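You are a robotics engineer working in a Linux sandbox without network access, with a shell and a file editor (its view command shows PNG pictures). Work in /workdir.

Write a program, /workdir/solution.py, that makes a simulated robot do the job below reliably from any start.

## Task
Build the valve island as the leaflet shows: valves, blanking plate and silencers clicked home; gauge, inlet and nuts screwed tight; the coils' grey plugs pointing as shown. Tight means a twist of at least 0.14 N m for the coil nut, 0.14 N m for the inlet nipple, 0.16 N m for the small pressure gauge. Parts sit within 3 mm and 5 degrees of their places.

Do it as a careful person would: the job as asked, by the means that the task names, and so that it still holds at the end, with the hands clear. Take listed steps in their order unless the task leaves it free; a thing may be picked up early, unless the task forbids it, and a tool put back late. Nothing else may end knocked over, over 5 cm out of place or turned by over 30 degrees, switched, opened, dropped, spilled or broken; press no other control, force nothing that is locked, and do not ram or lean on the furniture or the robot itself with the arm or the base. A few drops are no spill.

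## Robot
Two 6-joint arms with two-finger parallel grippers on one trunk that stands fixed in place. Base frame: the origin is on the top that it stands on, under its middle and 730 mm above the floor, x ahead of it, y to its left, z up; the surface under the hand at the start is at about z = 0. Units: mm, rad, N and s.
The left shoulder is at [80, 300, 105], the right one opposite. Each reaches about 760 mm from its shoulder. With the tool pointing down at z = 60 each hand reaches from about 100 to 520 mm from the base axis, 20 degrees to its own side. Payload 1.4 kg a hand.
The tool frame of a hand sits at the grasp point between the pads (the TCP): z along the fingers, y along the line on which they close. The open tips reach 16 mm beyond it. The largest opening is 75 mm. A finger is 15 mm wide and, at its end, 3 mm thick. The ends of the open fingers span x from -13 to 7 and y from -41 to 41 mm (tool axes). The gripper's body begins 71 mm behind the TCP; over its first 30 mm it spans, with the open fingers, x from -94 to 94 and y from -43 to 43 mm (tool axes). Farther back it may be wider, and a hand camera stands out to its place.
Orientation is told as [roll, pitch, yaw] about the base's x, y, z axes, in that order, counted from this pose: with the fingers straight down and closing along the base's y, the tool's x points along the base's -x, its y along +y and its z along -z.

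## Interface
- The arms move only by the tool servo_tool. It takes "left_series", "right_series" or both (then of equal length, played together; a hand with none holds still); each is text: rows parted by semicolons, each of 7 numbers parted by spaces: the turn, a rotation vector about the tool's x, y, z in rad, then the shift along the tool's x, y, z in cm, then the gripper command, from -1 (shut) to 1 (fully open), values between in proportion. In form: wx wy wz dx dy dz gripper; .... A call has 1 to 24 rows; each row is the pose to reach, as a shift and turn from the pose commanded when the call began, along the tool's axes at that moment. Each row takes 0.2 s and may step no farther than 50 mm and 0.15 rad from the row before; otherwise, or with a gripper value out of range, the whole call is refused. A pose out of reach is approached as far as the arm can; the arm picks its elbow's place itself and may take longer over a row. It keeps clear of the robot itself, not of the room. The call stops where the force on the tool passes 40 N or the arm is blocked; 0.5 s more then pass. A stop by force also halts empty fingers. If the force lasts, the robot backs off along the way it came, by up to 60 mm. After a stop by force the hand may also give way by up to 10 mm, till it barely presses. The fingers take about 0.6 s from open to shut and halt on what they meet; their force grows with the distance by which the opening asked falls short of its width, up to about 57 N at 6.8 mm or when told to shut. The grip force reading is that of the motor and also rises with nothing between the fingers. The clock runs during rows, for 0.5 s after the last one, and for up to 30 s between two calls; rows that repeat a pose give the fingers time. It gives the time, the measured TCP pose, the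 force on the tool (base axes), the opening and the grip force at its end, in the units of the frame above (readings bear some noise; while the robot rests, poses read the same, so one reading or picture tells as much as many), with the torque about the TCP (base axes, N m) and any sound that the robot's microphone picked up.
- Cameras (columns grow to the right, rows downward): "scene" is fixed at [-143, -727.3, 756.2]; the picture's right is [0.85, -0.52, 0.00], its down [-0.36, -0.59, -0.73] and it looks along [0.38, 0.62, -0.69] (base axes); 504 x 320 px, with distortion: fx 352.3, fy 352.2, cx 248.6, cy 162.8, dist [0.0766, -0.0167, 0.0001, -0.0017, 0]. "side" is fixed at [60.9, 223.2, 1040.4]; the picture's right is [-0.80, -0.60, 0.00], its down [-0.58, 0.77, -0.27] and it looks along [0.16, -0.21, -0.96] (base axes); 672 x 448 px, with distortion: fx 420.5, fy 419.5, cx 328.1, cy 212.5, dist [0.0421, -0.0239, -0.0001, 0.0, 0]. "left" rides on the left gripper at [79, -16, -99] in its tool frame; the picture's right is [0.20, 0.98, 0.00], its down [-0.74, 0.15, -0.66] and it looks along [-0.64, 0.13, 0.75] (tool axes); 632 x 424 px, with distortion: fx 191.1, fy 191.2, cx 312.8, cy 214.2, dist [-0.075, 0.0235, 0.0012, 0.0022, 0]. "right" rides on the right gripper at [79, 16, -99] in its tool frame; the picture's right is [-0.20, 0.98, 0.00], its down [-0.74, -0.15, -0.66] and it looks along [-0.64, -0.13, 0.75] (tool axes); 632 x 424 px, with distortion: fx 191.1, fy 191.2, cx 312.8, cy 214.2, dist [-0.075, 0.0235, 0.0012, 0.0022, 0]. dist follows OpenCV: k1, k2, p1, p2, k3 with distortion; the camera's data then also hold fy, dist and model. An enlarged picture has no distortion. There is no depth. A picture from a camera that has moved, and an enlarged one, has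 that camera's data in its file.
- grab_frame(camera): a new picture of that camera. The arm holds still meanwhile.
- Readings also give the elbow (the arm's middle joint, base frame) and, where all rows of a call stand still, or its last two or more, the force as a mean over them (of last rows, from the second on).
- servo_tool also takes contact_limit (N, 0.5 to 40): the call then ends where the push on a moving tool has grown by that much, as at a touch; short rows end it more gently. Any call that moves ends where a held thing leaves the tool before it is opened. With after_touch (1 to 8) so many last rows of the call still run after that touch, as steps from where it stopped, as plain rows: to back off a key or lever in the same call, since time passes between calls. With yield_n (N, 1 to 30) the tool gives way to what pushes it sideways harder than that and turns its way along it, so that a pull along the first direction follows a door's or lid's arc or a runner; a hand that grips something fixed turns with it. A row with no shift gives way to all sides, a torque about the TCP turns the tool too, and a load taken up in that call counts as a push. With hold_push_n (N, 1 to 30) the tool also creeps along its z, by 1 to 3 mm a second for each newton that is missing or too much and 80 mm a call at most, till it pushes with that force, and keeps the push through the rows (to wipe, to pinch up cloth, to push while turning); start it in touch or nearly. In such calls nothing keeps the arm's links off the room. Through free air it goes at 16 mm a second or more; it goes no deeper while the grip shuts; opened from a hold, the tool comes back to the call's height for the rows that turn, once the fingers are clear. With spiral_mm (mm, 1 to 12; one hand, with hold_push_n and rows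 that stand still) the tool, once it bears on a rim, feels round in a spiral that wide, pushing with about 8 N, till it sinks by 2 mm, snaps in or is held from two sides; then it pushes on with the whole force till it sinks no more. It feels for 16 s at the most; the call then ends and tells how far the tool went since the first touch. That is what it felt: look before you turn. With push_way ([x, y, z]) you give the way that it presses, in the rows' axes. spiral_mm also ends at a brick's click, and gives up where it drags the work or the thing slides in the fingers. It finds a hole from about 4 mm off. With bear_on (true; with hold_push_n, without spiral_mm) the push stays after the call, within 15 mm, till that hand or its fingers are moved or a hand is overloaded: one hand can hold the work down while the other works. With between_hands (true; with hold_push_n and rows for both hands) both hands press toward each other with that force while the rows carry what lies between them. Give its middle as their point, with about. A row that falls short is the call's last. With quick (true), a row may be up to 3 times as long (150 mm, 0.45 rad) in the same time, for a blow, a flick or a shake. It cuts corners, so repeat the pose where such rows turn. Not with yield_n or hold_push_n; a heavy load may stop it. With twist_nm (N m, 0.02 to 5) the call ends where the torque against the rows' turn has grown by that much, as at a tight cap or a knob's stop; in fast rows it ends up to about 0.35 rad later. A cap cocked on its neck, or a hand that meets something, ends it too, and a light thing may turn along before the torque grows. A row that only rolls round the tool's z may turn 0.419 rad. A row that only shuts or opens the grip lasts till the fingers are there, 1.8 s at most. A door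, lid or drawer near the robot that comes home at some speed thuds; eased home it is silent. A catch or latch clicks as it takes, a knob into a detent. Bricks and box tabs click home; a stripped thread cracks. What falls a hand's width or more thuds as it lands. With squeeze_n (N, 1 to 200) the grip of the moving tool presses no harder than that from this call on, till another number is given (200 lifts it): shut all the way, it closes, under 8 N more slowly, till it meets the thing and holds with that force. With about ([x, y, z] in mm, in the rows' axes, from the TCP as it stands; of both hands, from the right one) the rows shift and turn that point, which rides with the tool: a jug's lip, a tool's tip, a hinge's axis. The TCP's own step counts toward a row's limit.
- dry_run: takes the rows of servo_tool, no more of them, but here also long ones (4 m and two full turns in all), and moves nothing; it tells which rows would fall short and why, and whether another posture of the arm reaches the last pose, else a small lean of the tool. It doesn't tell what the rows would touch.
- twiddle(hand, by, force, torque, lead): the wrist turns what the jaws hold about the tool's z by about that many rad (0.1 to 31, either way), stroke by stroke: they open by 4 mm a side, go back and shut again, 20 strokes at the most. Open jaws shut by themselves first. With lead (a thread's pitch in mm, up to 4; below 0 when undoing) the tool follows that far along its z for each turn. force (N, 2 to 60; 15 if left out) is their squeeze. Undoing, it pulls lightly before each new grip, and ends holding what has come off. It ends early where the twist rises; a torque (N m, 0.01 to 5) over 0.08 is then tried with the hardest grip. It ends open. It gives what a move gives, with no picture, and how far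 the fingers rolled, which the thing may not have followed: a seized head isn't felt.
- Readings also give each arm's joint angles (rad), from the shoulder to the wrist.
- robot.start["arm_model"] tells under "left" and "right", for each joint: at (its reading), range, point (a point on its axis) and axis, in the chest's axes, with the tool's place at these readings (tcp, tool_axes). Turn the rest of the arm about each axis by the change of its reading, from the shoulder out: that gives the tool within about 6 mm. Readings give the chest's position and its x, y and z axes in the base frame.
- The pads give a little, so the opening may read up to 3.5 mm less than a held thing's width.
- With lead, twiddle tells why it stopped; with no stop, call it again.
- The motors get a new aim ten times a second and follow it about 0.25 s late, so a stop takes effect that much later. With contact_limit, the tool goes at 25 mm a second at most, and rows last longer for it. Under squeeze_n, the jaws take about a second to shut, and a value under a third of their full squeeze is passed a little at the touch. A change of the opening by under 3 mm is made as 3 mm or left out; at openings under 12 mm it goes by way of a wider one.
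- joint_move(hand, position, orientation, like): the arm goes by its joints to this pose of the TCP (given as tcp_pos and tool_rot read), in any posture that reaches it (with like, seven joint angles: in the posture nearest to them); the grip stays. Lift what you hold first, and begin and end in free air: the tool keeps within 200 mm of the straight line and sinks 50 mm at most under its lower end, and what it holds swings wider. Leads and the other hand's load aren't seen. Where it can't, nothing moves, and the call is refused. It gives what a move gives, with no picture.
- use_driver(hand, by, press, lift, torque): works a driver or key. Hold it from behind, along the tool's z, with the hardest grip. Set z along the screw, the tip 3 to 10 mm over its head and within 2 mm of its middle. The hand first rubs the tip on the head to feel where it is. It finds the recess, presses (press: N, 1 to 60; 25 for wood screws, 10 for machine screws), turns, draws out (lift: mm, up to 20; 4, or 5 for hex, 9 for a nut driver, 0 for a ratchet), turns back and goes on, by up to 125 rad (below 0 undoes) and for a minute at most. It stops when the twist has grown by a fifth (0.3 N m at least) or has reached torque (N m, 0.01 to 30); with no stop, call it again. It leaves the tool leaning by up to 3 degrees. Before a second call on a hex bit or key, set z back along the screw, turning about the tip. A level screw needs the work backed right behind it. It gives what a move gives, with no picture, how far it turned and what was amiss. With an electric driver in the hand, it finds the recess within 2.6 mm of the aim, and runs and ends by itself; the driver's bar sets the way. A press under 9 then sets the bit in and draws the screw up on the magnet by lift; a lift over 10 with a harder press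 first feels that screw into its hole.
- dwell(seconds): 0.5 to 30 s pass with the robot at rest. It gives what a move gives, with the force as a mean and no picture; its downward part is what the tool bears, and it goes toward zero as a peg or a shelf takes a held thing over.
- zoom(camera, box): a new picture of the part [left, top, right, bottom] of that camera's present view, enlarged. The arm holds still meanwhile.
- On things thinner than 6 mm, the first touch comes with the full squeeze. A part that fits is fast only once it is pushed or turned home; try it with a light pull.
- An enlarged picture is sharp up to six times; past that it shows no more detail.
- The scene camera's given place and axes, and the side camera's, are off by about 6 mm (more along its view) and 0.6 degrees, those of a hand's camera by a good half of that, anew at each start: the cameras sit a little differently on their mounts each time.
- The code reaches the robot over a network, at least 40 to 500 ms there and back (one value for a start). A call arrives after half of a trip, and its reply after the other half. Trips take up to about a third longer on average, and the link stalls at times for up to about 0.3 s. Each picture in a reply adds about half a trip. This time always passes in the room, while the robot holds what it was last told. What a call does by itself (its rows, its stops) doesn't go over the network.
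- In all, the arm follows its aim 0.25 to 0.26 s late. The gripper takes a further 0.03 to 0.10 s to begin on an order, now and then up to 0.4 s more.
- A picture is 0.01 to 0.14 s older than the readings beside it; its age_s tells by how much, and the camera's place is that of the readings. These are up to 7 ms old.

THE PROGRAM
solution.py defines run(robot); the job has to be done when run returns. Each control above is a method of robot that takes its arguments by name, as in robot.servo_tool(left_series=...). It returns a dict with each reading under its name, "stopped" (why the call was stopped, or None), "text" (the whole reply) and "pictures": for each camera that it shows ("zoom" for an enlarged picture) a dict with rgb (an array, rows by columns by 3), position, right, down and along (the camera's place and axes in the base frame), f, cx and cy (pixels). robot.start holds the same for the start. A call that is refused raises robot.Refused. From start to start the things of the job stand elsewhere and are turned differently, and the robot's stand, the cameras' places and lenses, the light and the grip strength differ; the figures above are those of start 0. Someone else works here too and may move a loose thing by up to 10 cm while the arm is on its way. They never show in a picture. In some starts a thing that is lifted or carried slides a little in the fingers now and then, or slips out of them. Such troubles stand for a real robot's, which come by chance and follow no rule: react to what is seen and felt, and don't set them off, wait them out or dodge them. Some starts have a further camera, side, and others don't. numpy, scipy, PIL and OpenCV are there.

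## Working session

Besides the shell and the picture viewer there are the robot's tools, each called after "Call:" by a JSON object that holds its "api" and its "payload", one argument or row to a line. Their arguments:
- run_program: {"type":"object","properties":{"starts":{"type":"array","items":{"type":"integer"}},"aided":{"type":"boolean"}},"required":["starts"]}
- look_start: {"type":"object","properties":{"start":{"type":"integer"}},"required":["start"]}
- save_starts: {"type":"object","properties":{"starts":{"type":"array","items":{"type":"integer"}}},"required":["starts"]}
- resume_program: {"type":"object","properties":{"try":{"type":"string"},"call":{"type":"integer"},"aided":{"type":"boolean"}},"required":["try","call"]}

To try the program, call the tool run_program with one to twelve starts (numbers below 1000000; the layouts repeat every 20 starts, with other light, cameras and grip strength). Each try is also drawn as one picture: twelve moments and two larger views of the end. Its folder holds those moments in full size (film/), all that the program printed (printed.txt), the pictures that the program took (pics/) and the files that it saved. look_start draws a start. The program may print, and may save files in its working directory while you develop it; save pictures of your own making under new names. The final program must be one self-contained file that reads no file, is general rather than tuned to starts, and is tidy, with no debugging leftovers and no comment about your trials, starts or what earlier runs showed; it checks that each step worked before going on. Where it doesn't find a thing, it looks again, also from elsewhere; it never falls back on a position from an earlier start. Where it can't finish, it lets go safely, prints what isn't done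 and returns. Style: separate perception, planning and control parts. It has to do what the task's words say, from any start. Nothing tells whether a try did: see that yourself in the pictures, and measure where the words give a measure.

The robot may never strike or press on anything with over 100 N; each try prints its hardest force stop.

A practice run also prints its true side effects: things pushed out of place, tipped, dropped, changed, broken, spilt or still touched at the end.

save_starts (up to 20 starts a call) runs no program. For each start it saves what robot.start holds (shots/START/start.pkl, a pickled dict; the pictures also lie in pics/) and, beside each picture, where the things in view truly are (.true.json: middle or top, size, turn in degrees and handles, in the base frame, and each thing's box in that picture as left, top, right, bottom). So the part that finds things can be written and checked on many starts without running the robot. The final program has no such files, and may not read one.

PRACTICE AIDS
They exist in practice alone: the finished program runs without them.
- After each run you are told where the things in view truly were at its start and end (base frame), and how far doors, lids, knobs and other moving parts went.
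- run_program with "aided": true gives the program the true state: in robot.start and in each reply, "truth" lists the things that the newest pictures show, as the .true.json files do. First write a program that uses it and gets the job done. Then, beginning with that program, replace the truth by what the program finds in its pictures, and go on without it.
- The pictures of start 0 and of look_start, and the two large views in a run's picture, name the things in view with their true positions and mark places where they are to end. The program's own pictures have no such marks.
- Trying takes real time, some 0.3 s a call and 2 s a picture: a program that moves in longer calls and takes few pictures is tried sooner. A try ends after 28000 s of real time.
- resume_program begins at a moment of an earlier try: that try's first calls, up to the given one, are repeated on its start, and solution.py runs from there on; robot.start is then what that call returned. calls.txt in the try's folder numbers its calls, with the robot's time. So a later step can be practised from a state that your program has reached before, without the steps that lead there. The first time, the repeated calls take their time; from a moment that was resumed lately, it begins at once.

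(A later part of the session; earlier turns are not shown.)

```bash
cd /workdir && cat src/30_pictures.py src/35_calibration.py
```

```text
# ======================================================================================
# Perception: pictures, and how well a model at a pose agrees with them
# ======================================================================================

# Colour clusters: material, share, then the mean and the spread of log(red / green),
# log(blue / green) and log brightness, with the table's colour brought to TABLE_COLOUR.
TABLE_COLOUR = np.array([84.0, 102.0, 83.0])
PALETTE = [
    (TABLE, 0.97, -0.18, -0.19, 4.58, 0.021, 0.025, 0.17),
    (TABLE, 0.02, -0.19, -0.20, 4.30, 0.025, 0.029, 0.26),
    (TABLE, 0.01, -0.03, -0.16, 4.05, 0.065, 0.070, 0.28),
    (WOOD, 0.95, 0.16, -0.40, 4.86, 0.023, 0.029, 0.16),
    (WOOD, 0.05, 0.18, -0.45, 4.45, 0.023, 0.036, 0.25),
    (ALU, 0.64, 0.03, -0.13, 5.01, 0.022, 0.032, 0.20),
    (ALU, 0.19, 0.05, -0.19, 4.55, 0.029, 0.035, 0.25),
    (ALU, 0.17, -0.02, -0.06, 5.31, 0.037, 0.037, 0.14),
    (WHITE, 0.79, 0.00, -0.09, 5.13, 0.024, 0.031, 0.20),
    (WHITE, 0.12, 0.04, -0.15, 4.50, 0.036, 0.056, 0.39),
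    (WHITE, 0.09, -0.05, -0.03, 5.30, 0.045, 0.036, 0.12),
    (GREY, 0.75, -0.02, -0.04, 4.75, 0.020, 0.025, 0.24),
    (GREY, 0.13, 0.04, -0.13, 4.17, 0.035, 0.050, 0.44),
    (GREY, 0.12, 0.11, -0.27, 3.82, 0.027, 0.060, 0.24),
    (BLACK, 0.37, 0.03, -0.07, 3.45, 0.033, 0.044, 0.43),
    (BLACK, 0.31, -0.01, -0.02, 4.27, 0.022, 0.029, 0.21),
    (BLACK, 0.20, 0.19, -0.37, 3.44, 0.039, 0.078, 0.52),
    (BLACK, 0.11, 0.02, -0.17, 3.05, 0.120, 0.069, 0.38),
    (BRASS, 0.46, 0.22, -0.82, 4.30, 0.040, 0.083, 0.33),
    (BRASS, 0.35, 0.38, -1.18, 3.97, 0.046, 0.119, 0.27),
    (BRASS, 0.12, 0.15, -0.64, 4.79, 0.046, 0.094, 0.31),
    (BRASS, 0.05, 0.05, -0.24, 4.77, 0.074, 0.136, 0.44),
    (BRASS, 0.02, 0.18, -0.95, 3.66, 0.095, 0.119, 0.32),
    (RED, 0.65, 1.33, -0.27, 3.63, 0.120, 0.084, 0.36),
    (RED, 0.27, 1.08, -0.18, 4.19, 0.118, 0.069, 0.36),
    (RED, 0.05, 0.72, -0.42, 3.63, 0.236, 0.113, 0.46),
    (RED, 0.03, 1.02, -0.27, 3.07, 0.140, 0.110, 0.39),
    (BLUE, 0.43, -0.49, 0.52, 4.43, 0.111, 0.090, 0.40),
    (BLUE, 0.41, -0.61, 0.56, 4.13, 0.135, 0.079, 0.41),
    (BLUE, 0.09, -0.21, 0.29, 3.63, 0.121, 0.091, 0.63),
    (BLUE, 0.07, 0.03, -0.01, 4.13, 0.100, 0.148, 0.63),
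    (GREEN, 0.35, -0.68, -0.55, 4.32, 0.100, 0.078, 0.30),
    (GREEN, 0.34, -0.90, -0.69, 3.92, 0.105, 0.074, 0.33),
    (GREEN, 0.23, -0.47, -0.83, 3.29, 0.187, 0.107, 0.38),
    (GREEN, 0.07, -0.13, -0.62, 4.03, 0.130, 0.120, 0.39),
]
ODD_COLOUR = -5.0          # log density granted to any colour in the background
RARITY = 3.5               # log of how much rarer a part's material is than table or board
EDGE_CHANCE = 0.35         # match that a model's edge finds where there is none
RANDOM = np.random.default_rng(0)


def colour_features(rgb):
    red, green, blue = np.moveaxis(np.log(np.asarray(rgb, np.float32) + 8), -1, 0)
    return np.stack([red - green, blue - green, (red + green + blue) / 3], -1)


class Palette:
    """Looks up each material's log density for a colour."""

    LOW, STEP = np.array([-1.5, -1.9, 2.0]), np.array([0.025, 0.03, 0.12])
    SIZE = (140, 100, 34)

    def __init__(self):
        axes = [low + step * np.arange(size)
                for low, step, size in zip(self.LOW, self.STEP, self.SIZE)]
        density = np.full((STEEL + 1, *self.SIZE), 1e-9, np.float32)
        for material, share, *numbers in PALETTE:
            for part, widening in ((0.95, 1.25), (0.05, 3.0)):
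                bells = [np.exp(-0.5 * ((axis - mean) / spread) ** 2) / (2.5 * spread) for
                         axis, mean, spread in zip(axes, numbers[:3], widening * np.array(numbers[3:]))]
                density[material] += part * share * np.einsum("i,j,k", *bells)
        self.density = np.log(density).reshape(STEEL + 1, -1)
        expected = self.density - np.where(np.arange(STEEL + 1) <= WOOD, 0, RARITY)[:, None]
        self.rival = np.array([np.delete(expected, material, 0).max(0).clip(ODD_COLOUR)
                               for material in range(STEEL + 1)], np.float32)

    def odds(self, codes, materials, behind):
        """From -1 to 1: how much the colours speak for the materials, against what may be behind."""
        rival = self.rival[materials, codes]
        rival = np.where(behind == TABLE, rival, np.maximum(rival, self.density[behind, codes]))
        return np.clip((self.density[materials, codes] - rival) / 3, -1, 1) * (materials != STEEL)

    def codes(self, rgb):
        cells = np.rint((colour_features(rgb) - self.LOW) / self.STEP).astype(np.int32)
        return np.ravel_multi_index(np.moveaxis(cells, -1, 0), self.SIZE, mode="clip").astype(np.int32)


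COLOURS = Palette()


def white_balance(images):
    """Channel gains that bring the commonest greenish colour, the table's, to TABLE_COLOUR."""
    pixels = np.concatenate([cv2.blur(image, (5, 5))[::5, ::5].reshape(-1, 3) for image in images])
    features, middle = colour_features(pixels), colour_features(TABLE_COLOUR)
    for reach in (0.17, 0.12, 0.08, 0.06):
        near = (norm(features[:, :2] - middle[:2]) < reach) & (features[:, 2] > 4.0)
        if not near.any():
            return np.ones(3)
        middle = np.median(features[near], 0)
    return TABLE_COLOUR / np.median(pixels[near], 0)


class Picture:
    """An undistorted picture, its camera's pose and what stands in front of the scene."""

    def __init__(self, data, camera, gains):
        self.rgb, self.camera, self.gains = data["rgb"], camera, gains
        self.focal, self.centre = data["f"], np.array([data["cx"], data["cy"]])
        self.size = np.array(self.rgb.shape[1::-1])
        self.in_front = []                                  # (shape, pose in the camera's frame)
        self.behind = np.full(self.rgb.shape[:2], TABLE, np.uint8)

    @cached_property
    def smooth(self):
        return cv2.GaussianBlur(self.rgb.astype(np.float32), (0, 0), 0.8)

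    @cached_property
    def codes(self):
        return COLOURS.codes(self.smooth * self.gains.astype(np.float32))

    @cached_property
    def open(self):
        mask = np.ones(self.rgb.shape[:2], np.uint8)
        for shape, place in self.in_front:
            for solid in shape.solids:
                self.paint(mask, carry(place, solid.corners), 0, 0.5)
        return mask > 0

    def pixels(self, local):
        return local[..., :2] / np.maximum(local[..., 2:], 5) * self.focal + self.centre

    def holds(self, pixels, border=1):
        return ((pixels >= border) & (pixels < self.size - 1 - border)).all(-1)

    def paint(self, image, corners, value, grown):
        """Fills the outline of a convex piece, given in the camera's frame."""
        ahead, back = corners[corners[:, 2] > 10], corners[corners[:, 2] <= 10]
        if len(ahead):
            share = (ahead[:, None, 2:] - 10) / (ahead[:, None, 2:] - back[:, 2:])
            cuts = (ahead[:, None] + share * (back - ahead[:, None])).reshape(-1, 3)
            outline = cv2.convexHull(np.rint(self.pixels(np.r_[ahead, cuts])).astype(np.int32))
            cv2.fillConvexPoly(image, outline, value)
            width = int(2 * grown * self.focal / ahead[:, 2].mean())
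            cv2.polylines(image, [outline], True, value, max(width, 1))

    def expect(self, things):
        """Notes the known things, whose colours then don't speak for anything else."""
        self.behind[:] = TABLE
        pieces = [(carry(inverse(self.camera) @ place, solid.corners), solid.material)
                  for shape, place in things for solid in shape.solids
                  if solid.material not in (WOOD, STEEL)]
        for corners, material in sorted(pieces, key=lambda piece: -norm(piece[0].mean(0))):
            self.paint(self.behind, corners, material, 1.5)

    def evidence(self, local, materials):
        """For points in the camera's frame: from -1 to 1 for their material; and if seen."""
        pixels = self.pixels(local)
        column, row = np.moveaxis(np.rint(pixels.clip(0, self.size - 1)).astype(np.int32), -1, 0)
        seen = self.holds(pixels) & self.open[row, column] & (local[..., 2] > 20)
        return seen * COLOURS.odds(self.codes[row, column], materials, self.behind[row, column]), seen

    def edges_across(self, pixels, normals, reach):
        """Along each normal: where the picture has edges, and how clear they are (0 to 1)."""
        step = max(0.7, reach / 14)
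        offsets = np.arange(-int(reach / step) - 2, int(reach / step) + 3) * step
        line = pixels[:, None] + offsets[:, None] * normals[:, None]
        aside = 1.5 * normals[:, None, ::-1] * [-1, 1]
        profile = sum(cv2.remap(self.smooth, (line + k * aside).astype(np.float32), None,
                                cv2.INTER_LINEAR, borderMode=cv2.BORDER_REPLICATE)
                      for k in (-1, 0, 1)) / 3
        slope = (profile[:, 2:] - profile[:, :-2]) / (2 * min(step, 1.5))
        level = cv2.blur(profile, (5, 1))[:, 2:-2] + 25
        before, here, after = (norm(part / level)
                               for part in (slope[:, :-2], slope[:, 1:-1], slope[:, 2:]))
        peak = (here > before) & (here >= after)
        lean = (before - after) / np.minimum(before - 2 * here + after, -1e-9)
        return offsets[2:-2] + 0.5 * step * lean * peak, peak * here ** 2 / (here ** 2 + 0.04 ** 2)


def colour_support(shape, places, picture, distance):
    """For each pose: the area (mm^2 at that distance) with the right colours, and all that is seen."""
    points, materials, areas = shape.looks
    local = inverse(picture.camera) @ places
    eyes = inverse(local)[:, :3, 3] - shape.centre
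    sight = (eyes @ shape.SIGHTS.T).argmax(1)
    odds, seen = picture.evidence(carry(local, points[sight]), materials[sight])
    area = areas[sight] * (distance / norm(eyes)) ** 2
    return odds.mean(1) * area, (seen & (materials[sight] != STEEL)).mean(1) * area


class EdgeMatch:
    """The edges of a shape at a pose beside those of a picture, linear in a change of pose."""

    def __init__(self, shape, place, picture, width, others):
        local = inverse(picture.camera) @ place
        shown = shape.visible_edges(inverse(local)[:3, 3])
        points = carry(local, shape.points[shown])
        seen = (points[:, 2] > 20) & picture.holds(picture.pixels(points), 2)
        nearby = [(other, inverse(picture.camera) @ at) for other, at in others]
        for other, at in picture.in_front + nearby:
            back = inverse(at)
            seen[seen] = ~other.hides(carry(back, points[seen]), back[:3, 3], 0.7)
        self.shown, points = shown[seen], points[seen]
        self.length = 0.0
        if len(points) < 4:
            return
        pixels, scale = picture.pixels(points), picture.focal / points[:, 2]
        ahead = points + 0.01 * shape.tangents[self.shown] @ local[:3, :3].T
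        along = (picture.pixels(ahead) - pixels) / 0.01
        normals = unit(along)[:, ::-1] * [-1, 1]
        self.weights = shape.lengths[self.shown] * np.clip(norm(along) / scale, 0, 1)
        self.length = self.weights.sum()
        self.width = max(1.0, width * np.median(scale))
        self.offsets, self.clarity = picture.edges_across(pixels, normals, 2.5 * self.width)
        slant = -(normals * points[:, :2]).sum(1) / points[:, 2]
        self.pull = np.c_[normals, slant] * scale[:, None] @ local[:3, :3]
        self.rates = np.c_[self.pull, np.cross(shape.points[self.shown], self.pull)]

    def after(self, step):
        """Each point's distance from its best edge, and the match with it."""
        errors = self.offsets - (self.rates @ step)[:, None]
        match = self.clarity * np.exp(-0.5 * (errors / self.width) ** 2)
        best = np.arange(len(match)), match.argmax(1)
        return errors[best], match[best]

    def equations(self, step):
        errors, match = self.after(step)
        weighted = self.rates.T * (match * self.weights / (4 * self.width ** 2))
        return weighted @ self.rates, weighted @ errors, match @ self.weights


@dataclass
class Fit:
    place: np.ndarray
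    matched: float = 0.0                     # mm of the model's edges that the pictures show
    length: float = 0.0                      # mm that they should show
    information: np.ndarray = None
    slack: list = field(default_factory=list)
    colour: float = 0.0                      # from -1 to 1: how well the colours agree
    score: float = 0.0                       # all evidence for it, in mm^2

    @property
    def share(self):
        return self.matched / max(self.length, 1e-6)


def information(shift_spread, turn_spread):
    spread = np.r_[np.broadcast_to(shift_spread, 3), np.broadcast_to(turn_spread, 3)]
    return np.diag(1.0 / spread ** 2)


def fit_edges(shape, start, pictures, widths, prior, others=(), expected=None):
    """Draws the shape's edges onto the pictures', from ever narrower bands (mm).

    Of several pictures each may be a little off by itself, as the joints have play."""
    expected = start if expected is None else expected
    play = information(0.8, 0.004) if len(pictures) > 1 else information(1e-3, 1e-5)
    fit = Fit(start, information=prior, slack=[np.zeros(6) for _ in pictures])
    for width in widths:
        matches = [(EdgeMatch(shape, fit.place @ as_pose(slack), picture, width, others), slack)
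                   for picture, slack in zip(pictures, fit.slack)]
        matches = [(match, slack, slack.copy()) for match, slack in matches if match.length]
        step, departure = np.zeros(6), between(expected, fit.place)
        for _ in range(5):
            fit.information, push, fit.matched = prior.copy(), -prior @ (departure + step), 0.0
            terms = []
            for match, slack, first in matches:
                stiffness, pull, matched = match.equations(step + slack - first)
                give, own = np.linalg.inv(stiffness + play), pull - play @ slack
                fit.information += stiffness - stiffness @ give @ stiffness
                push += pull - stiffness @ give @ own
                fit.matched += matched
                terms.append((slack, give, own, stiffness))
            change = np.linalg.solve(fit.information, push)
            step += change
            for slack, give, own, stiffness in terms:
                slack += give @ (own - stiffness @ change)
        fit.place, fit.length = fit.place @ as_pose(step), sum(m[0].length for m in matches)
    return fit


def climb(shape, seeds, pictures, rounds, spread, penalty=None):
    """Improves the poses by random steps, for their colours, and keeps the best unlike ones.

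    Each round: poses kept, steps tried from each, their size in units of the spread (base axes)."""
    distances = [np.median(norm(carry(seeds, [shape.centre])[:, 0] - picture.camera[:3, 3]))
                 for picture in pictures]
    for kept, tries, size in rounds:
        steps = RANDOM.normal(size=(len(seeds), tries, 6)) * spread * size
        steps[:, 0] = 0
        steps[:, 1:tries // 2, 3:] = 0
        centres = pose(position=carry(seeds, [shape.centre]))
        trials = (centres @ as_pose(steps) @ inverse(centres) @ seeds[:, None]).reshape(-1, 4, 4)
        scores = np.mean([colour_support(shape, trials, picture, distance)[0]
                          for picture, distance in zip(pictures, distances)], 0)
        scores = (scores - penalty(trials) if penalty else scores).reshape(-1, tries)
        seeds = trials[np.arange(len(seeds)) * tries + scores.argmax(1)]
        order = np.argsort(-scores.max(1))
        seeds, scores = seeds[order], scores.max(1)[order]
        chosen = shape.unlike(seeds, 2.5 * spread[0] * size + 1, kept)
        seeds, scores = seeds[chosen], scores[chosen]
    return seeds, scores
# ======================================================================================
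# Perception: calibration of the arms and their cameras
# ======================================================================================

def find_mount(pictures, given_mount):
    """Where the camera sits on the hand, from pictures of the fingers: (picture, gap), ..."""
    prior, tool = information(4.0, 0.006), inverse(given_mount)
    views = [(finger_outline(gap), Picture(picture.data, np.eye(4), picture.gains))
             for picture, gap in pictures]
    starts = [tool @ shift(x, y, z) for x, z in ((0, 0), (3, 3), (-3, -3), (4, -4), (-4, 4))
              for y in (-4, 0, 4)]
    fit = max((fit_edges(views[0][0], start, [views[0][1]], (3, 1.5, 0.7, 0.3), prior, expected=tool)
               for start in starts), key=lambda fit: fit.share)
    for shape, picture in views[1:]:
        fit = fit_edges(shape, fit.place, [picture], (1, 0.5, 0.3), fit.information)
    return inverse(fit.place) if fit.share > 0.35 else given_mount


@dataclass
class Sighting:
    arm: object
    joints: np.ndarray
    thing: object
    seen: np.ndarray                  # the thing's pose in the camera's frame
    weight: np.ndarray                # turns an error of that pose into standard deviations


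class Calibration:
    """Finds the arms' errors that let all sightings of things on the table agree.

    For each arm: the joints' zeros, the camera's mount, and the tool's offset at the start."""

    PLAY = np.array([3, 1.5, 1.5, 2, 3, 3]) * 1e-3
    SPREAD = np.r_[0.015, 0.012, 0.02, 0.05, 0.03, 0.03, 0.5, 0.5, 1.5, [0.003] * 3, 3, 1.5, 3]

    def __init__(self, arms):
        self.arms, self.sightings = arms, []
        self.mounts = np.array([arm.mount for arm in arms])
        self.values = np.zeros((len(arms), len(self.SPREAD)))

    def add(self, picture, thing, fit):
        arm = picture.arm
        seen = inverse(picture.camera) @ fit.place
        wobble = between(arm.tool_at(picture.joints) @ arm.mount @ seen,
                         arm.tool_at(picture.joints + np.diag(self.PLAY)) @ arm.mount @ seen)
        spread = (4 * np.linalg.inv(fit.information) + wobble.T @ wobble
                  + np.linalg.inv(information(0.3, 0.001)))
        weight = np.linalg.inv(np.linalg.cholesky(spread))
        self.sightings.append(Sighting(arm, picture.joints, thing, seen, weight))

    def unpack(self, values):
        own, places = values[:self.values.size].reshape(self.values.shape), values[self.values.size:]
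        feet = np.array([arm.base + offset - arm.start_rates @ zeros
                         for arm, zeros, offset in zip(self.arms, own[:, :6], own[:, 12:])])
        return own[:, :6], self.mounts @ as_pose(own[:, 6:12]), feet, on_table(*places.reshape(-1, 3).T)

    def solve(self):
        """Updates the arms and the things; returns how well each sighting fits, from 0 to 1."""
        things = list(dict.fromkeys(sighting.thing for sighting in self.sightings))
        arm_of = np.array([self.arms.index(sighting.arm) for sighting in self.sightings])
        thing_of = np.array([things.index(sighting.thing) for sighting in self.sightings])
        joints, seen, weights = (np.array([getattr(sighting, name) for sighting in self.sightings])
                                 for name in ("joints", "seen", "weight"))
        firmness = np.r_[np.tile(self.SPREAD ** -2, len(self.arms)), np.full(3 * len(things), 1e-12)]

        def errors(values):
            zeros, mounts, feet, places = self.unpack(values)
            found = forward(feet[arm_of], joints + zeros[arm_of]) @ mounts[arm_of] @ seen
            return (weights @ between(found, places[thing_of])[..., None])[..., 0]

        values = np.concatenate([*self.values,
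                                 *[[*thing.place[:2, 3], yaw_of(thing.place)] for thing in things]])
        for scale in (1e3, 100, 30, 15, 15, 15):
            now = errors(values)
            trust = 1 / (1 + (now ** 2).sum(1) / scale)
            rates = np.array([(errors(values + 1e-5 * change) - now).ravel() / 1e-5
                              for change in np.eye(len(values))])
            trusted = rates * np.repeat(trust, 6)
            values = values - np.linalg.solve(trusted @ rates.T + np.diag(firmness),
                                              trusted @ now.ravel() + firmness * values)
        self.values = values[:self.values.size].reshape(self.values.shape)
        *own, places = self.unpack(values)
        for arm, zeros, mount, foot in zip(self.arms, *own):
            arm.errors, arm.mount, arm.foot = zeros, mount, foot
        for thing, place in zip(things, places):
            thing.place = place
        return trust
```

```bash
cd /workdir && cat src/40_finding.py src/45_scene.py
```

```text
# ======================================================================================
# Perception: finding the table, the boards, the leaflet and the manifold
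# ======================================================================================

def grid_of(*axes):
    return np.stack(np.meshgrid(*axes, indexing="ij"), -1)


def haloed(shape, width):
    """The shape's big pieces with a strip of bare table round them."""
    (x0, y0, _), (x1, y1, _) = shape.corners.min(0) - width, shape.corners.max(0) + width
    return Shape([solid for solid in shape.solids if solid.radius > 50]
                 + [prism(TABLE, rectangle(x0, x1, y0, y1), -1, 0)], spacing=100)


def find_flat(shape, seeds, pictures, turns=(0,)):
    """The best fit of a big thing that stands on the table near one of the seeds."""
    def lifted(places):
        return shape.radius * ((places[:, 2, 3] / 15) ** 2 + (tilt_of(places) / 0.06) ** 2)

    rounds = [(80, 2, 1), (20, 24, 1), (6, 60, 0.5), (3, 100, 0.25)]
    places, _ = climb(HALOS[shape], seeds, pictures, rounds, np.repeat([10, 0.06], 3), lifted)
    fits = [fit_edges(shape, place @ turn(Z, angle), pictures, (10, 6, 3, 1.5, 0.7), information(30, 0.1))
            for place in places for angle in turns]
    return max(fits, key=lambda fit: fit.matched - EDGE_CHANCE * fit.length)


HALOS = {shape: haloed(shape, 20) for shape in (MANIFOLD, VALVE_BOARD, FITTINGS_BOARD, LEAFLET)}


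def seeds_on_table(xs, ys, yaws):
    return on_table(*grid_of(xs, ys, yaws).reshape(-1, 3).T)


def find_manifold(picture, near=None):
    """Anywhere between the arms, or near where it is thought to be."""
    if near is None:
        seeds = seeds_on_table(np.arange(170, 431, 30), np.arange(-190, 131, 30), circle_steps(20)[:10])
        fit = find_flat(MANIFOLD, seeds, [picture], (0, np.pi))
    else:
        fit = fit_edges(MANIFOLD, near, [picture], (6, 3, 1.5, 0.7), information(30, 0.1))
        if fit.share < 0.7:
            seeds = near @ as_pose(RANDOM.normal(size=(100, 6)) * [15, 15, 5, 0.02, 0.02, 0.05])
            fit = max(fit, find_flat(MANIFOLD, seeds, [picture]), key=lambda fit: fit.share)
    if fit.share < 0.75:
        fits = [fit_edges(MANIFOLD, fit.place @ shift(x, 0, 0), [picture], (6, 3, 1.5, 0.7), information(30, 0.1))
                for x in np.arange(-84, 85, 14)]
        fit = max(fit, *fits, key=lambda fit: fit.matched - 0.5 * fit.length)
    return fit_edges(MANIFOLD, fit.place, [picture], (0.7, 0.4), information(30, 0.1))


def levelled(place):
    return on_table(*place[:2, 3], yaw_of(place))


def find_board(side, pictures):
    seeds = seeds_on_table(np.arange(220, 441, 30), side * np.arange(160, 501, 30), (-0.2, 0, 0.2))
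    fits = {shape: find_flat(shape, seeds, pictures) for shape in (VALVE_BOARD, FITTINGS_BOARD)}
    shape = max(fits, key=lambda shape: fits[shape].matched - 0.5 * fits[shape].length)
    return Thing(shape, levelled(fits[shape].place)) if fits[shape].share > 0.5 else None


def find_leaflet(pictures):
    seeds = seeds_on_table(np.arange(380, 621, 30), np.arange(-240, 201, 40), (-0.15, 0, 0.15))
    fit = find_flat(LEAFLET, seeds, pictures)
    return Thing(LEAFLET, levelled(fit.place)) if fit.share > 0.45 else None


def find_table(boards, pictures):
    """The table's pose, told by the middle of its far edge; the boards lie about its middle."""
    x, y, _ = np.mean([board.place[:3, 3] for board in boards], 0)
    start, prior = shift(x + TABLE_DEPTH / 2 - 10, y + 20, 0), information([20, 20, 2], [0.003, 0.003, 0.01])
    fits = [fit_edges(TABLE_TOP, start @ shift(0, aside, 0), pictures, (12, 8, 4, 3), prior, expected=start)
            for aside in (-20, 0, 20)]
    return Thing(TABLE_TOP, levelled(max(fits, key=lambda fit: fit.share).place))


# ======================================================================================
# Perception: finding the parts
# ======================================================================================

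def best_views(pictures, point, radius, count, others=()):
    """Sharp pictures of a point from unlike sides."""
    around = point + radius * np.r_[np.eye(3), -np.eye(3)[:2], np.zeros((1, 3))]
    sights, worth = np.array([unit(picture.camera[:3, 3] - point) for picture in pictures]), []
    for picture in pictures:
        local = carry(inverse(picture.camera), around)
        _, seen = picture.evidence(local, np.full(len(around), STEEL))
        for shape, place in others:
            back = inverse(place)
            seen &= ~shape.hides(carry(back, around), carry(back, picture.camera[:3, 3]), -3)
        worth.append((seen.mean() > 0.6) * seen.mean() ** 2 * picture.focal / norm(local[-1]))
    worth, chosen = np.array(worth), []
    while len(chosen) < count and worth.max() > 0:
        chosen.append(worth.argmax())
        worth = worth * np.minimum(norm(sights - sights[chosen[-1]]) / 0.6, 1)
    return [pictures[index] for index in chosen]


def support_gap(shape, places, ground):
    """How far the shape floats above the ground; below 0 when it sinks in."""
    points = carry(places, shape.outline)
    return (points[..., 2] - ground.height(points)).min(-1)


def judge(shape, fit, pictures):
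    """Adds the colours' verdict to a fit of edges."""
    distances = [norm(picture.camera[:3, 3] - carry(fit.place, shape.centre)) for picture in pictures]
    right, seen = np.sum([colour_support(shape, fit.place[None], picture, distance)
                          for picture, distance in zip(pictures, distances)], 0)[:, 0]
    fit.colour = right / max(seen, 1.0)
    fit.score = (right + 10 * (fit.matched - EDGE_CHANCE * fit.length)) / len(pictures)
    return fit


def fit_part(kind, starts, pictures, others=(), widths=(2.5, 1.3, 0.7), twins=True):
    """The best fit from these poses, and from the look-alike turns of that one."""
    def fit(start, bands):
        found = fit_edges(kind.shape, start, pictures, bands, information(5, 0.15), others)
        return judge(kind.shape, found, pictures)

    best = max((fit(start, widths) for start in starts), key=lambda fit: fit.score)
    if twins and kind.twins:
        turned = [best.place, *[best.place @ twin for twin in kind.twins]]
        best = max((fit(start, (1.3, *widths[-1:] * 2)) for start in turned), key=lambda fit: fit.score)
    return best


@cache
def attitudes(kind, rest=None):
    """Unlike turns about the kind's centre: those of one way of resting, or else any."""
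    period = 2 * np.pi / min(kind.shape.folds, 12)
    ups = [up for up in sphere_points(26 * min(kind.shape.folds, 3))
           if np.arctan2(up[1], up[0]) % (2 * np.pi) < period] if rest is None else [kind.ups[rest]]
    turns = turn(Z, circle_steps(12)) @ np.array([aligning(up, Z) for up in ups])[:, None]
    turns = turns.reshape(-1, 4, 4) @ inverse(shift(*kind.shape.centre))
    return turns[kind.shape.unlike(turns, 0.2 * kind.shape.radius, 400)]


def search_part(kind, spot, pictures, ground, others=()):
    """The best fit of a kind, at rest or leaning, that lies about a spot of the table."""
    def dropped(turns):
        places = moved(turns, [*spot[:2], 0])
        return moved(places, -support_gap(shape, places, ground)[:, None] * Z)

    def unlikely(places):
        return shape.radius * np.clip(np.abs(support_gap(shape, places, ground)) - 3, 0, 12)

    shape, reach = kind.shape, 2 + kind.shape.radius / 10
    searches = [climb(shape, dropped(attitudes(kind, rest)), pictures,
                      [(6, 24, 1.6), (3, 30, 0.8), (1, 50, 0.3)], np.array([reach, reach, 1, 0, 0, 0.15]), unlikely)
                for rest in range(len(kind.ups))]
    searches.append(climb(shape, dropped(attitudes(kind)), pictures,
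                          [(30, 8, 1.6), (10, 24, 1), (5, 50, 0.6), (3, 60, 0.3)], np.repeat([reach, 0.15], 3), unlikely))
    places, scores = map(np.concatenate, zip(*searches))
    if scores.max() < 0.25 * shape.looks[2].mean():
        return Fit(places[0])
    return fit_part(kind, places[scores > 0.6 * scores.max()], pictures, others)


def believable(fit):
    return fit.colour > 0.3 and fit.share > 0.42 and fit.colour + 2 * fit.share > 1.55


def certain(fit):
    return fit.colour > 0.4 and fit.share > 0.55 and fit.colour + 2 * fit.share > 1.8


class ColourMap:
    """For each cell of the table: how much the pictures speak for each material above it."""

    CELL = 4.0

    def __init__(self, pictures, ground, low, high):
        self.cells = grid_of(*[np.arange(a, b, self.CELL) for a, b in zip(low, high)], [0.0])[:, :, 0]
        self.cells[..., 2] = ground.height(self.cells)
        self.levels = {height: self.gather(pictures, height) for height in (4, 10, 24)}

    def gather(self, pictures, height):
        points = (self.cells + height * Z).reshape(-1, 3)
        sums, counts = np.zeros((STEEL, len(points))), np.zeros(len(points))
        for picture in pictures:
            local = carry(inverse(picture.camera), points)
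            inside = np.flatnonzero(picture.holds(picture.pixels(local)) & (local[:, 2] > 20))
            odds, seen = picture.evidence(local[inside], np.arange(STEEL)[:, None])
            sums[:, inside] += odds
            counts[inside] += seen
        self.views = counts.reshape(self.cells.shape[:2])
        return (sums / np.maximum(counts, 1.5)).reshape(STEEL, *self.cells.shape[:2])

    def peaks(self, materials, count):
        """The spots where these materials show most."""
        odds = np.max([cv2.GaussianBlur(self.levels[height][material], (0, 0), 1.2)
                       for height in (10, 24) for material in materials], 0)
        odds = cv2.GaussianBlur(odds, (0, 0), 1.0) - 9 * (self.cells[..., 2] > 45)
        tops = (odds == cv2.dilate(odds, np.ones((7, 7)))) & (odds > -0.35)
        return self.cells[tops][np.argsort(-odds[tops])[:count]]

    def clutter(self):
        """The cells that show neither table nor board."""
        bare = self.levels[4][[TABLE, WOOD]].max(0)
        return self.cells[(bare < -0.1) & (self.cells[..., 2] <= BOARD_TOP + 1)]


def overlap(first, second):
    """The share of the smaller thing that lies within the other."""
    small, big = sorted((first, second), key=lambda thing: thing.shape.radius)
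    if norm(small.centre - big.centre) > small.shape.radius + big.shape.radius:
        return 0.0
    points = small.shape.centre + 0.7 * (small.shape.outline - small.shape.centre)
    return (big.shape.depth(carry(inverse(big.place) @ small.place, points)) > -1).mean()


def find_parts(wanted, pictures, colours, ground, known):
    """The best fits for the wanted {kind: number} that keep out of the known things."""
    found = []
    for kind, number in wanted.items():
        for spot in colours.peaks(kind.colours, 2 * number + 2 + 8 * (BLACK in kind.colours)):
            taken = [thing for thing, fit in found if fit.share > 0.6 and fit.colour > 0.65]
            if any(thing.shape.depth(carry(inverse(thing.place), [spot + 10 * Z]))[0] > 0
                   for thing in [*known, *taken] if thing.kind or thing.shape is FOOT_PLATE):
                continue
            near = [thing for thing in [*known, *taken] if norm(thing.centre - spot) < thing.shape.radius + 60]
            views = best_views(pictures, spot + 12 * Z, 12, 4, near)
            fit = views and search_part(kind, spot, views, ground, near)
            if fit and believable(fit):
                found.append((Thing(kind.shape, fit.place, kind), fit))
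    chosen = []
    for thing, fit in sorted(found, key=lambda pair: -pair[1].score * pair[1].share ** 2):
        if (sum(other.kind is thing.kind for other in chosen) < wanted[thing.kind]
                and all(overlap(thing, other) < 0.2 for other in [*known, *chosen] if other.kind)):
            chosen.append(thing)
    return chosen
# ======================================================================================
# Perception: what is known of the scene
# ======================================================================================

def prior_in(frame, shift_spread, turn_spread):
    """Spreads told in another frame (its pose in the thing's), as information on the thing's pose."""
    back = frame[:3, :3].T
    rates = np.block([[back, back @ np.cross(np.eye(3), frame[:3, 3]).T], [np.zeros((3, 3)), back]])
    return rates.T @ information(shift_spread, turn_spread) @ rates


def squared(part):
    """Turns a round part about its own axis so that its x points as far up as it can."""
    if part.shape.folds > 24 and np.hypot(*part.place[2, :2]) > 0.1:
        part.place = part.place @ turn(Z, np.arctan2(part.place[2, 1], part.place[2, 0]))
    return part


@lru_cache(2)
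def island_with(seats):
    return joined([(MANIFOLD, np.eye(4)), *[(seat.kind.shape, seat.centred) for seat in seats]])


def fit_held(part, tool, picture, others):
    """Fits a part between the fingers, where it can only slide or pivot along the pads."""
    prior = prior_in(inverse(part.place) @ tool, [3, 0.5, 3], [0.015, 0.08, 0.015])
    picture.expect(others)

    def fit(start, widths):
        found = fit_edges(part.shape, start, [picture], widths, prior, expected=part.place)
        return judge(part.shape, found, [picture])

    best = fit(part.place, (2, 1.2, 0.6, 0.35, 0.25))
    if best.share < 0.65:
        steps = RANDOM.normal(size=(300, 6)) * [4, 0.3, 4, 0.01, 0.2, 0.01]
        starts = tool @ as_pose(steps) @ inverse(tool) @ part.place
        starts, _ = climb(part.shape, starts, [picture], [(10, 2, 0.5), (4, 30, 0.5)], np.repeat([1.5, 0.03], 3))
        best = max(best, *[fit(start, (2, 1.2, 0.6, 0.35, 0.25)) for start in starts], key=lambda fit: fit.score)
    return best


class Scene:
    def __init__(self, arms):
        self.feet = [Thing(FOOT_PLATE, shift(*arm.base)) for arm in arms]
        self.barriers = [Thing(POLE, np.eye(4))]
        self.boards, self.leaflet, self.table, self.manifold = [], None, None, None
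        self.parts, self.clutter = [], np.zeros((0, 3))
        self.unexplored = [Thing(block(100, 800, -800, 800, 80), np.eye(4))]

    @property
    def furniture(self):
        return [*self.feet, *self.boards, *[thing for thing in [self.leaflet] if thing]]

    def having(self, state):
        return [part for part in self.parts if part.state == state]

    def things(self, without=()):
        """All that stands on the table."""
        things = [*self.furniture, self.manifold, *self.having("loose"), *self.having("fitted")]
        return [thing for thing in things if thing and thing not in without]

    def around(self, point, reach, without=()):
        return [thing for thing in self.things(without)
                if norm(thing.centre - point) < thing.shape.radius + reach]

    def obstacles(self, without=()):
        walls = [Thing(wall, self.table.place) for wall in WALLS]
        return [*self.things(without), *self.barriers, *walls, *self.unexplored]

    def missing(self):
        return NEEDED - Counter(part.kind for part in self.parts)

    def move_manifold(self, place):
        for part in self.having("fitted"):
            part.place = place @ inverse(self.manifold.place) @ part.place
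        self.manifold.place = place

    def fit_island(self, picture):
        """Fits the manifold, with all that is on it, near its known pose."""
        shape = island_with(tuple(part.seat for part in self.having("fitted")))
        others = [*self.having("held"), *[part for part in self.having("loose") if norm(part.centre - self.manifold.centre) < 200]]
        prior = information([10, 10, 4], [0.01, 0.01, 0.04])
        fits = [fit_edges(shape, self.manifold.place, [picture], widths, prior, others)
                for widths in ((1.5, 0.8, 0.5, 0.3), (5, 3, 1.5, 0.8, 0.5, 0.3))]
        return max(fits, key=lambda fit: fit.share)

    def refit(self, part, pictures, twins=False):
        """Fits a part that rests near its known pose."""
        near = self.around(part.centre, 80, [part])
        for picture in pictures:
            picture.expect(near)
        fit = fit_part(part.kind, [part.place], pictures, near, (4, 2.5, 1.3, 0.6, 0.4), twins)
        if not certain(fit):
            spread = np.repeat([3.0, 0.1], 3)
            starts, _ = climb(part.shape, part.place[None], pictures, [(6, 200, 1), (3, 40, 0.5)], spread)
            fit = max(fit, fit_part(part.kind, starts, pictures, near, twins=twins), key=lambda fit: fit.score)
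        return fit

    def update(self, pictures):
        """Checks the loose parts that these pictures show, and searches them for missing ones."""
        for part in self.having("loose"):
            near = self.around(part.centre, 60, [part])
            views = best_views(pictures, part.centre, 0.7 * part.shape.radius, 3, near)
            if len(views) >= 2:
                fit = self.refit(part, views)
                part.place = fit.place
                if not certain(fit):
                    self.parts.remove(part)
        known = self.things()
        for picture in pictures:
            picture.expect(known)
        ground = Relief([*self.furniture, self.manifold])
        far, middle, _ = self.table.place[:3, 3]
        colours = ColourMap(pictures, ground, (60, middle - TABLE_WIDTH / 2), (far, middle + TABLE_WIDTH / 2))
        self.parts += find_parts(self.missing(), pictures, colours, ground, known)
        for part in self.having("loose"):
            squared(part)
        if self.unexplored:
            cells = colours.clutter()
            self.clutter = cells[Relief(self.things()).height(cells, 5) <= cells[:, 2] + 1]
```

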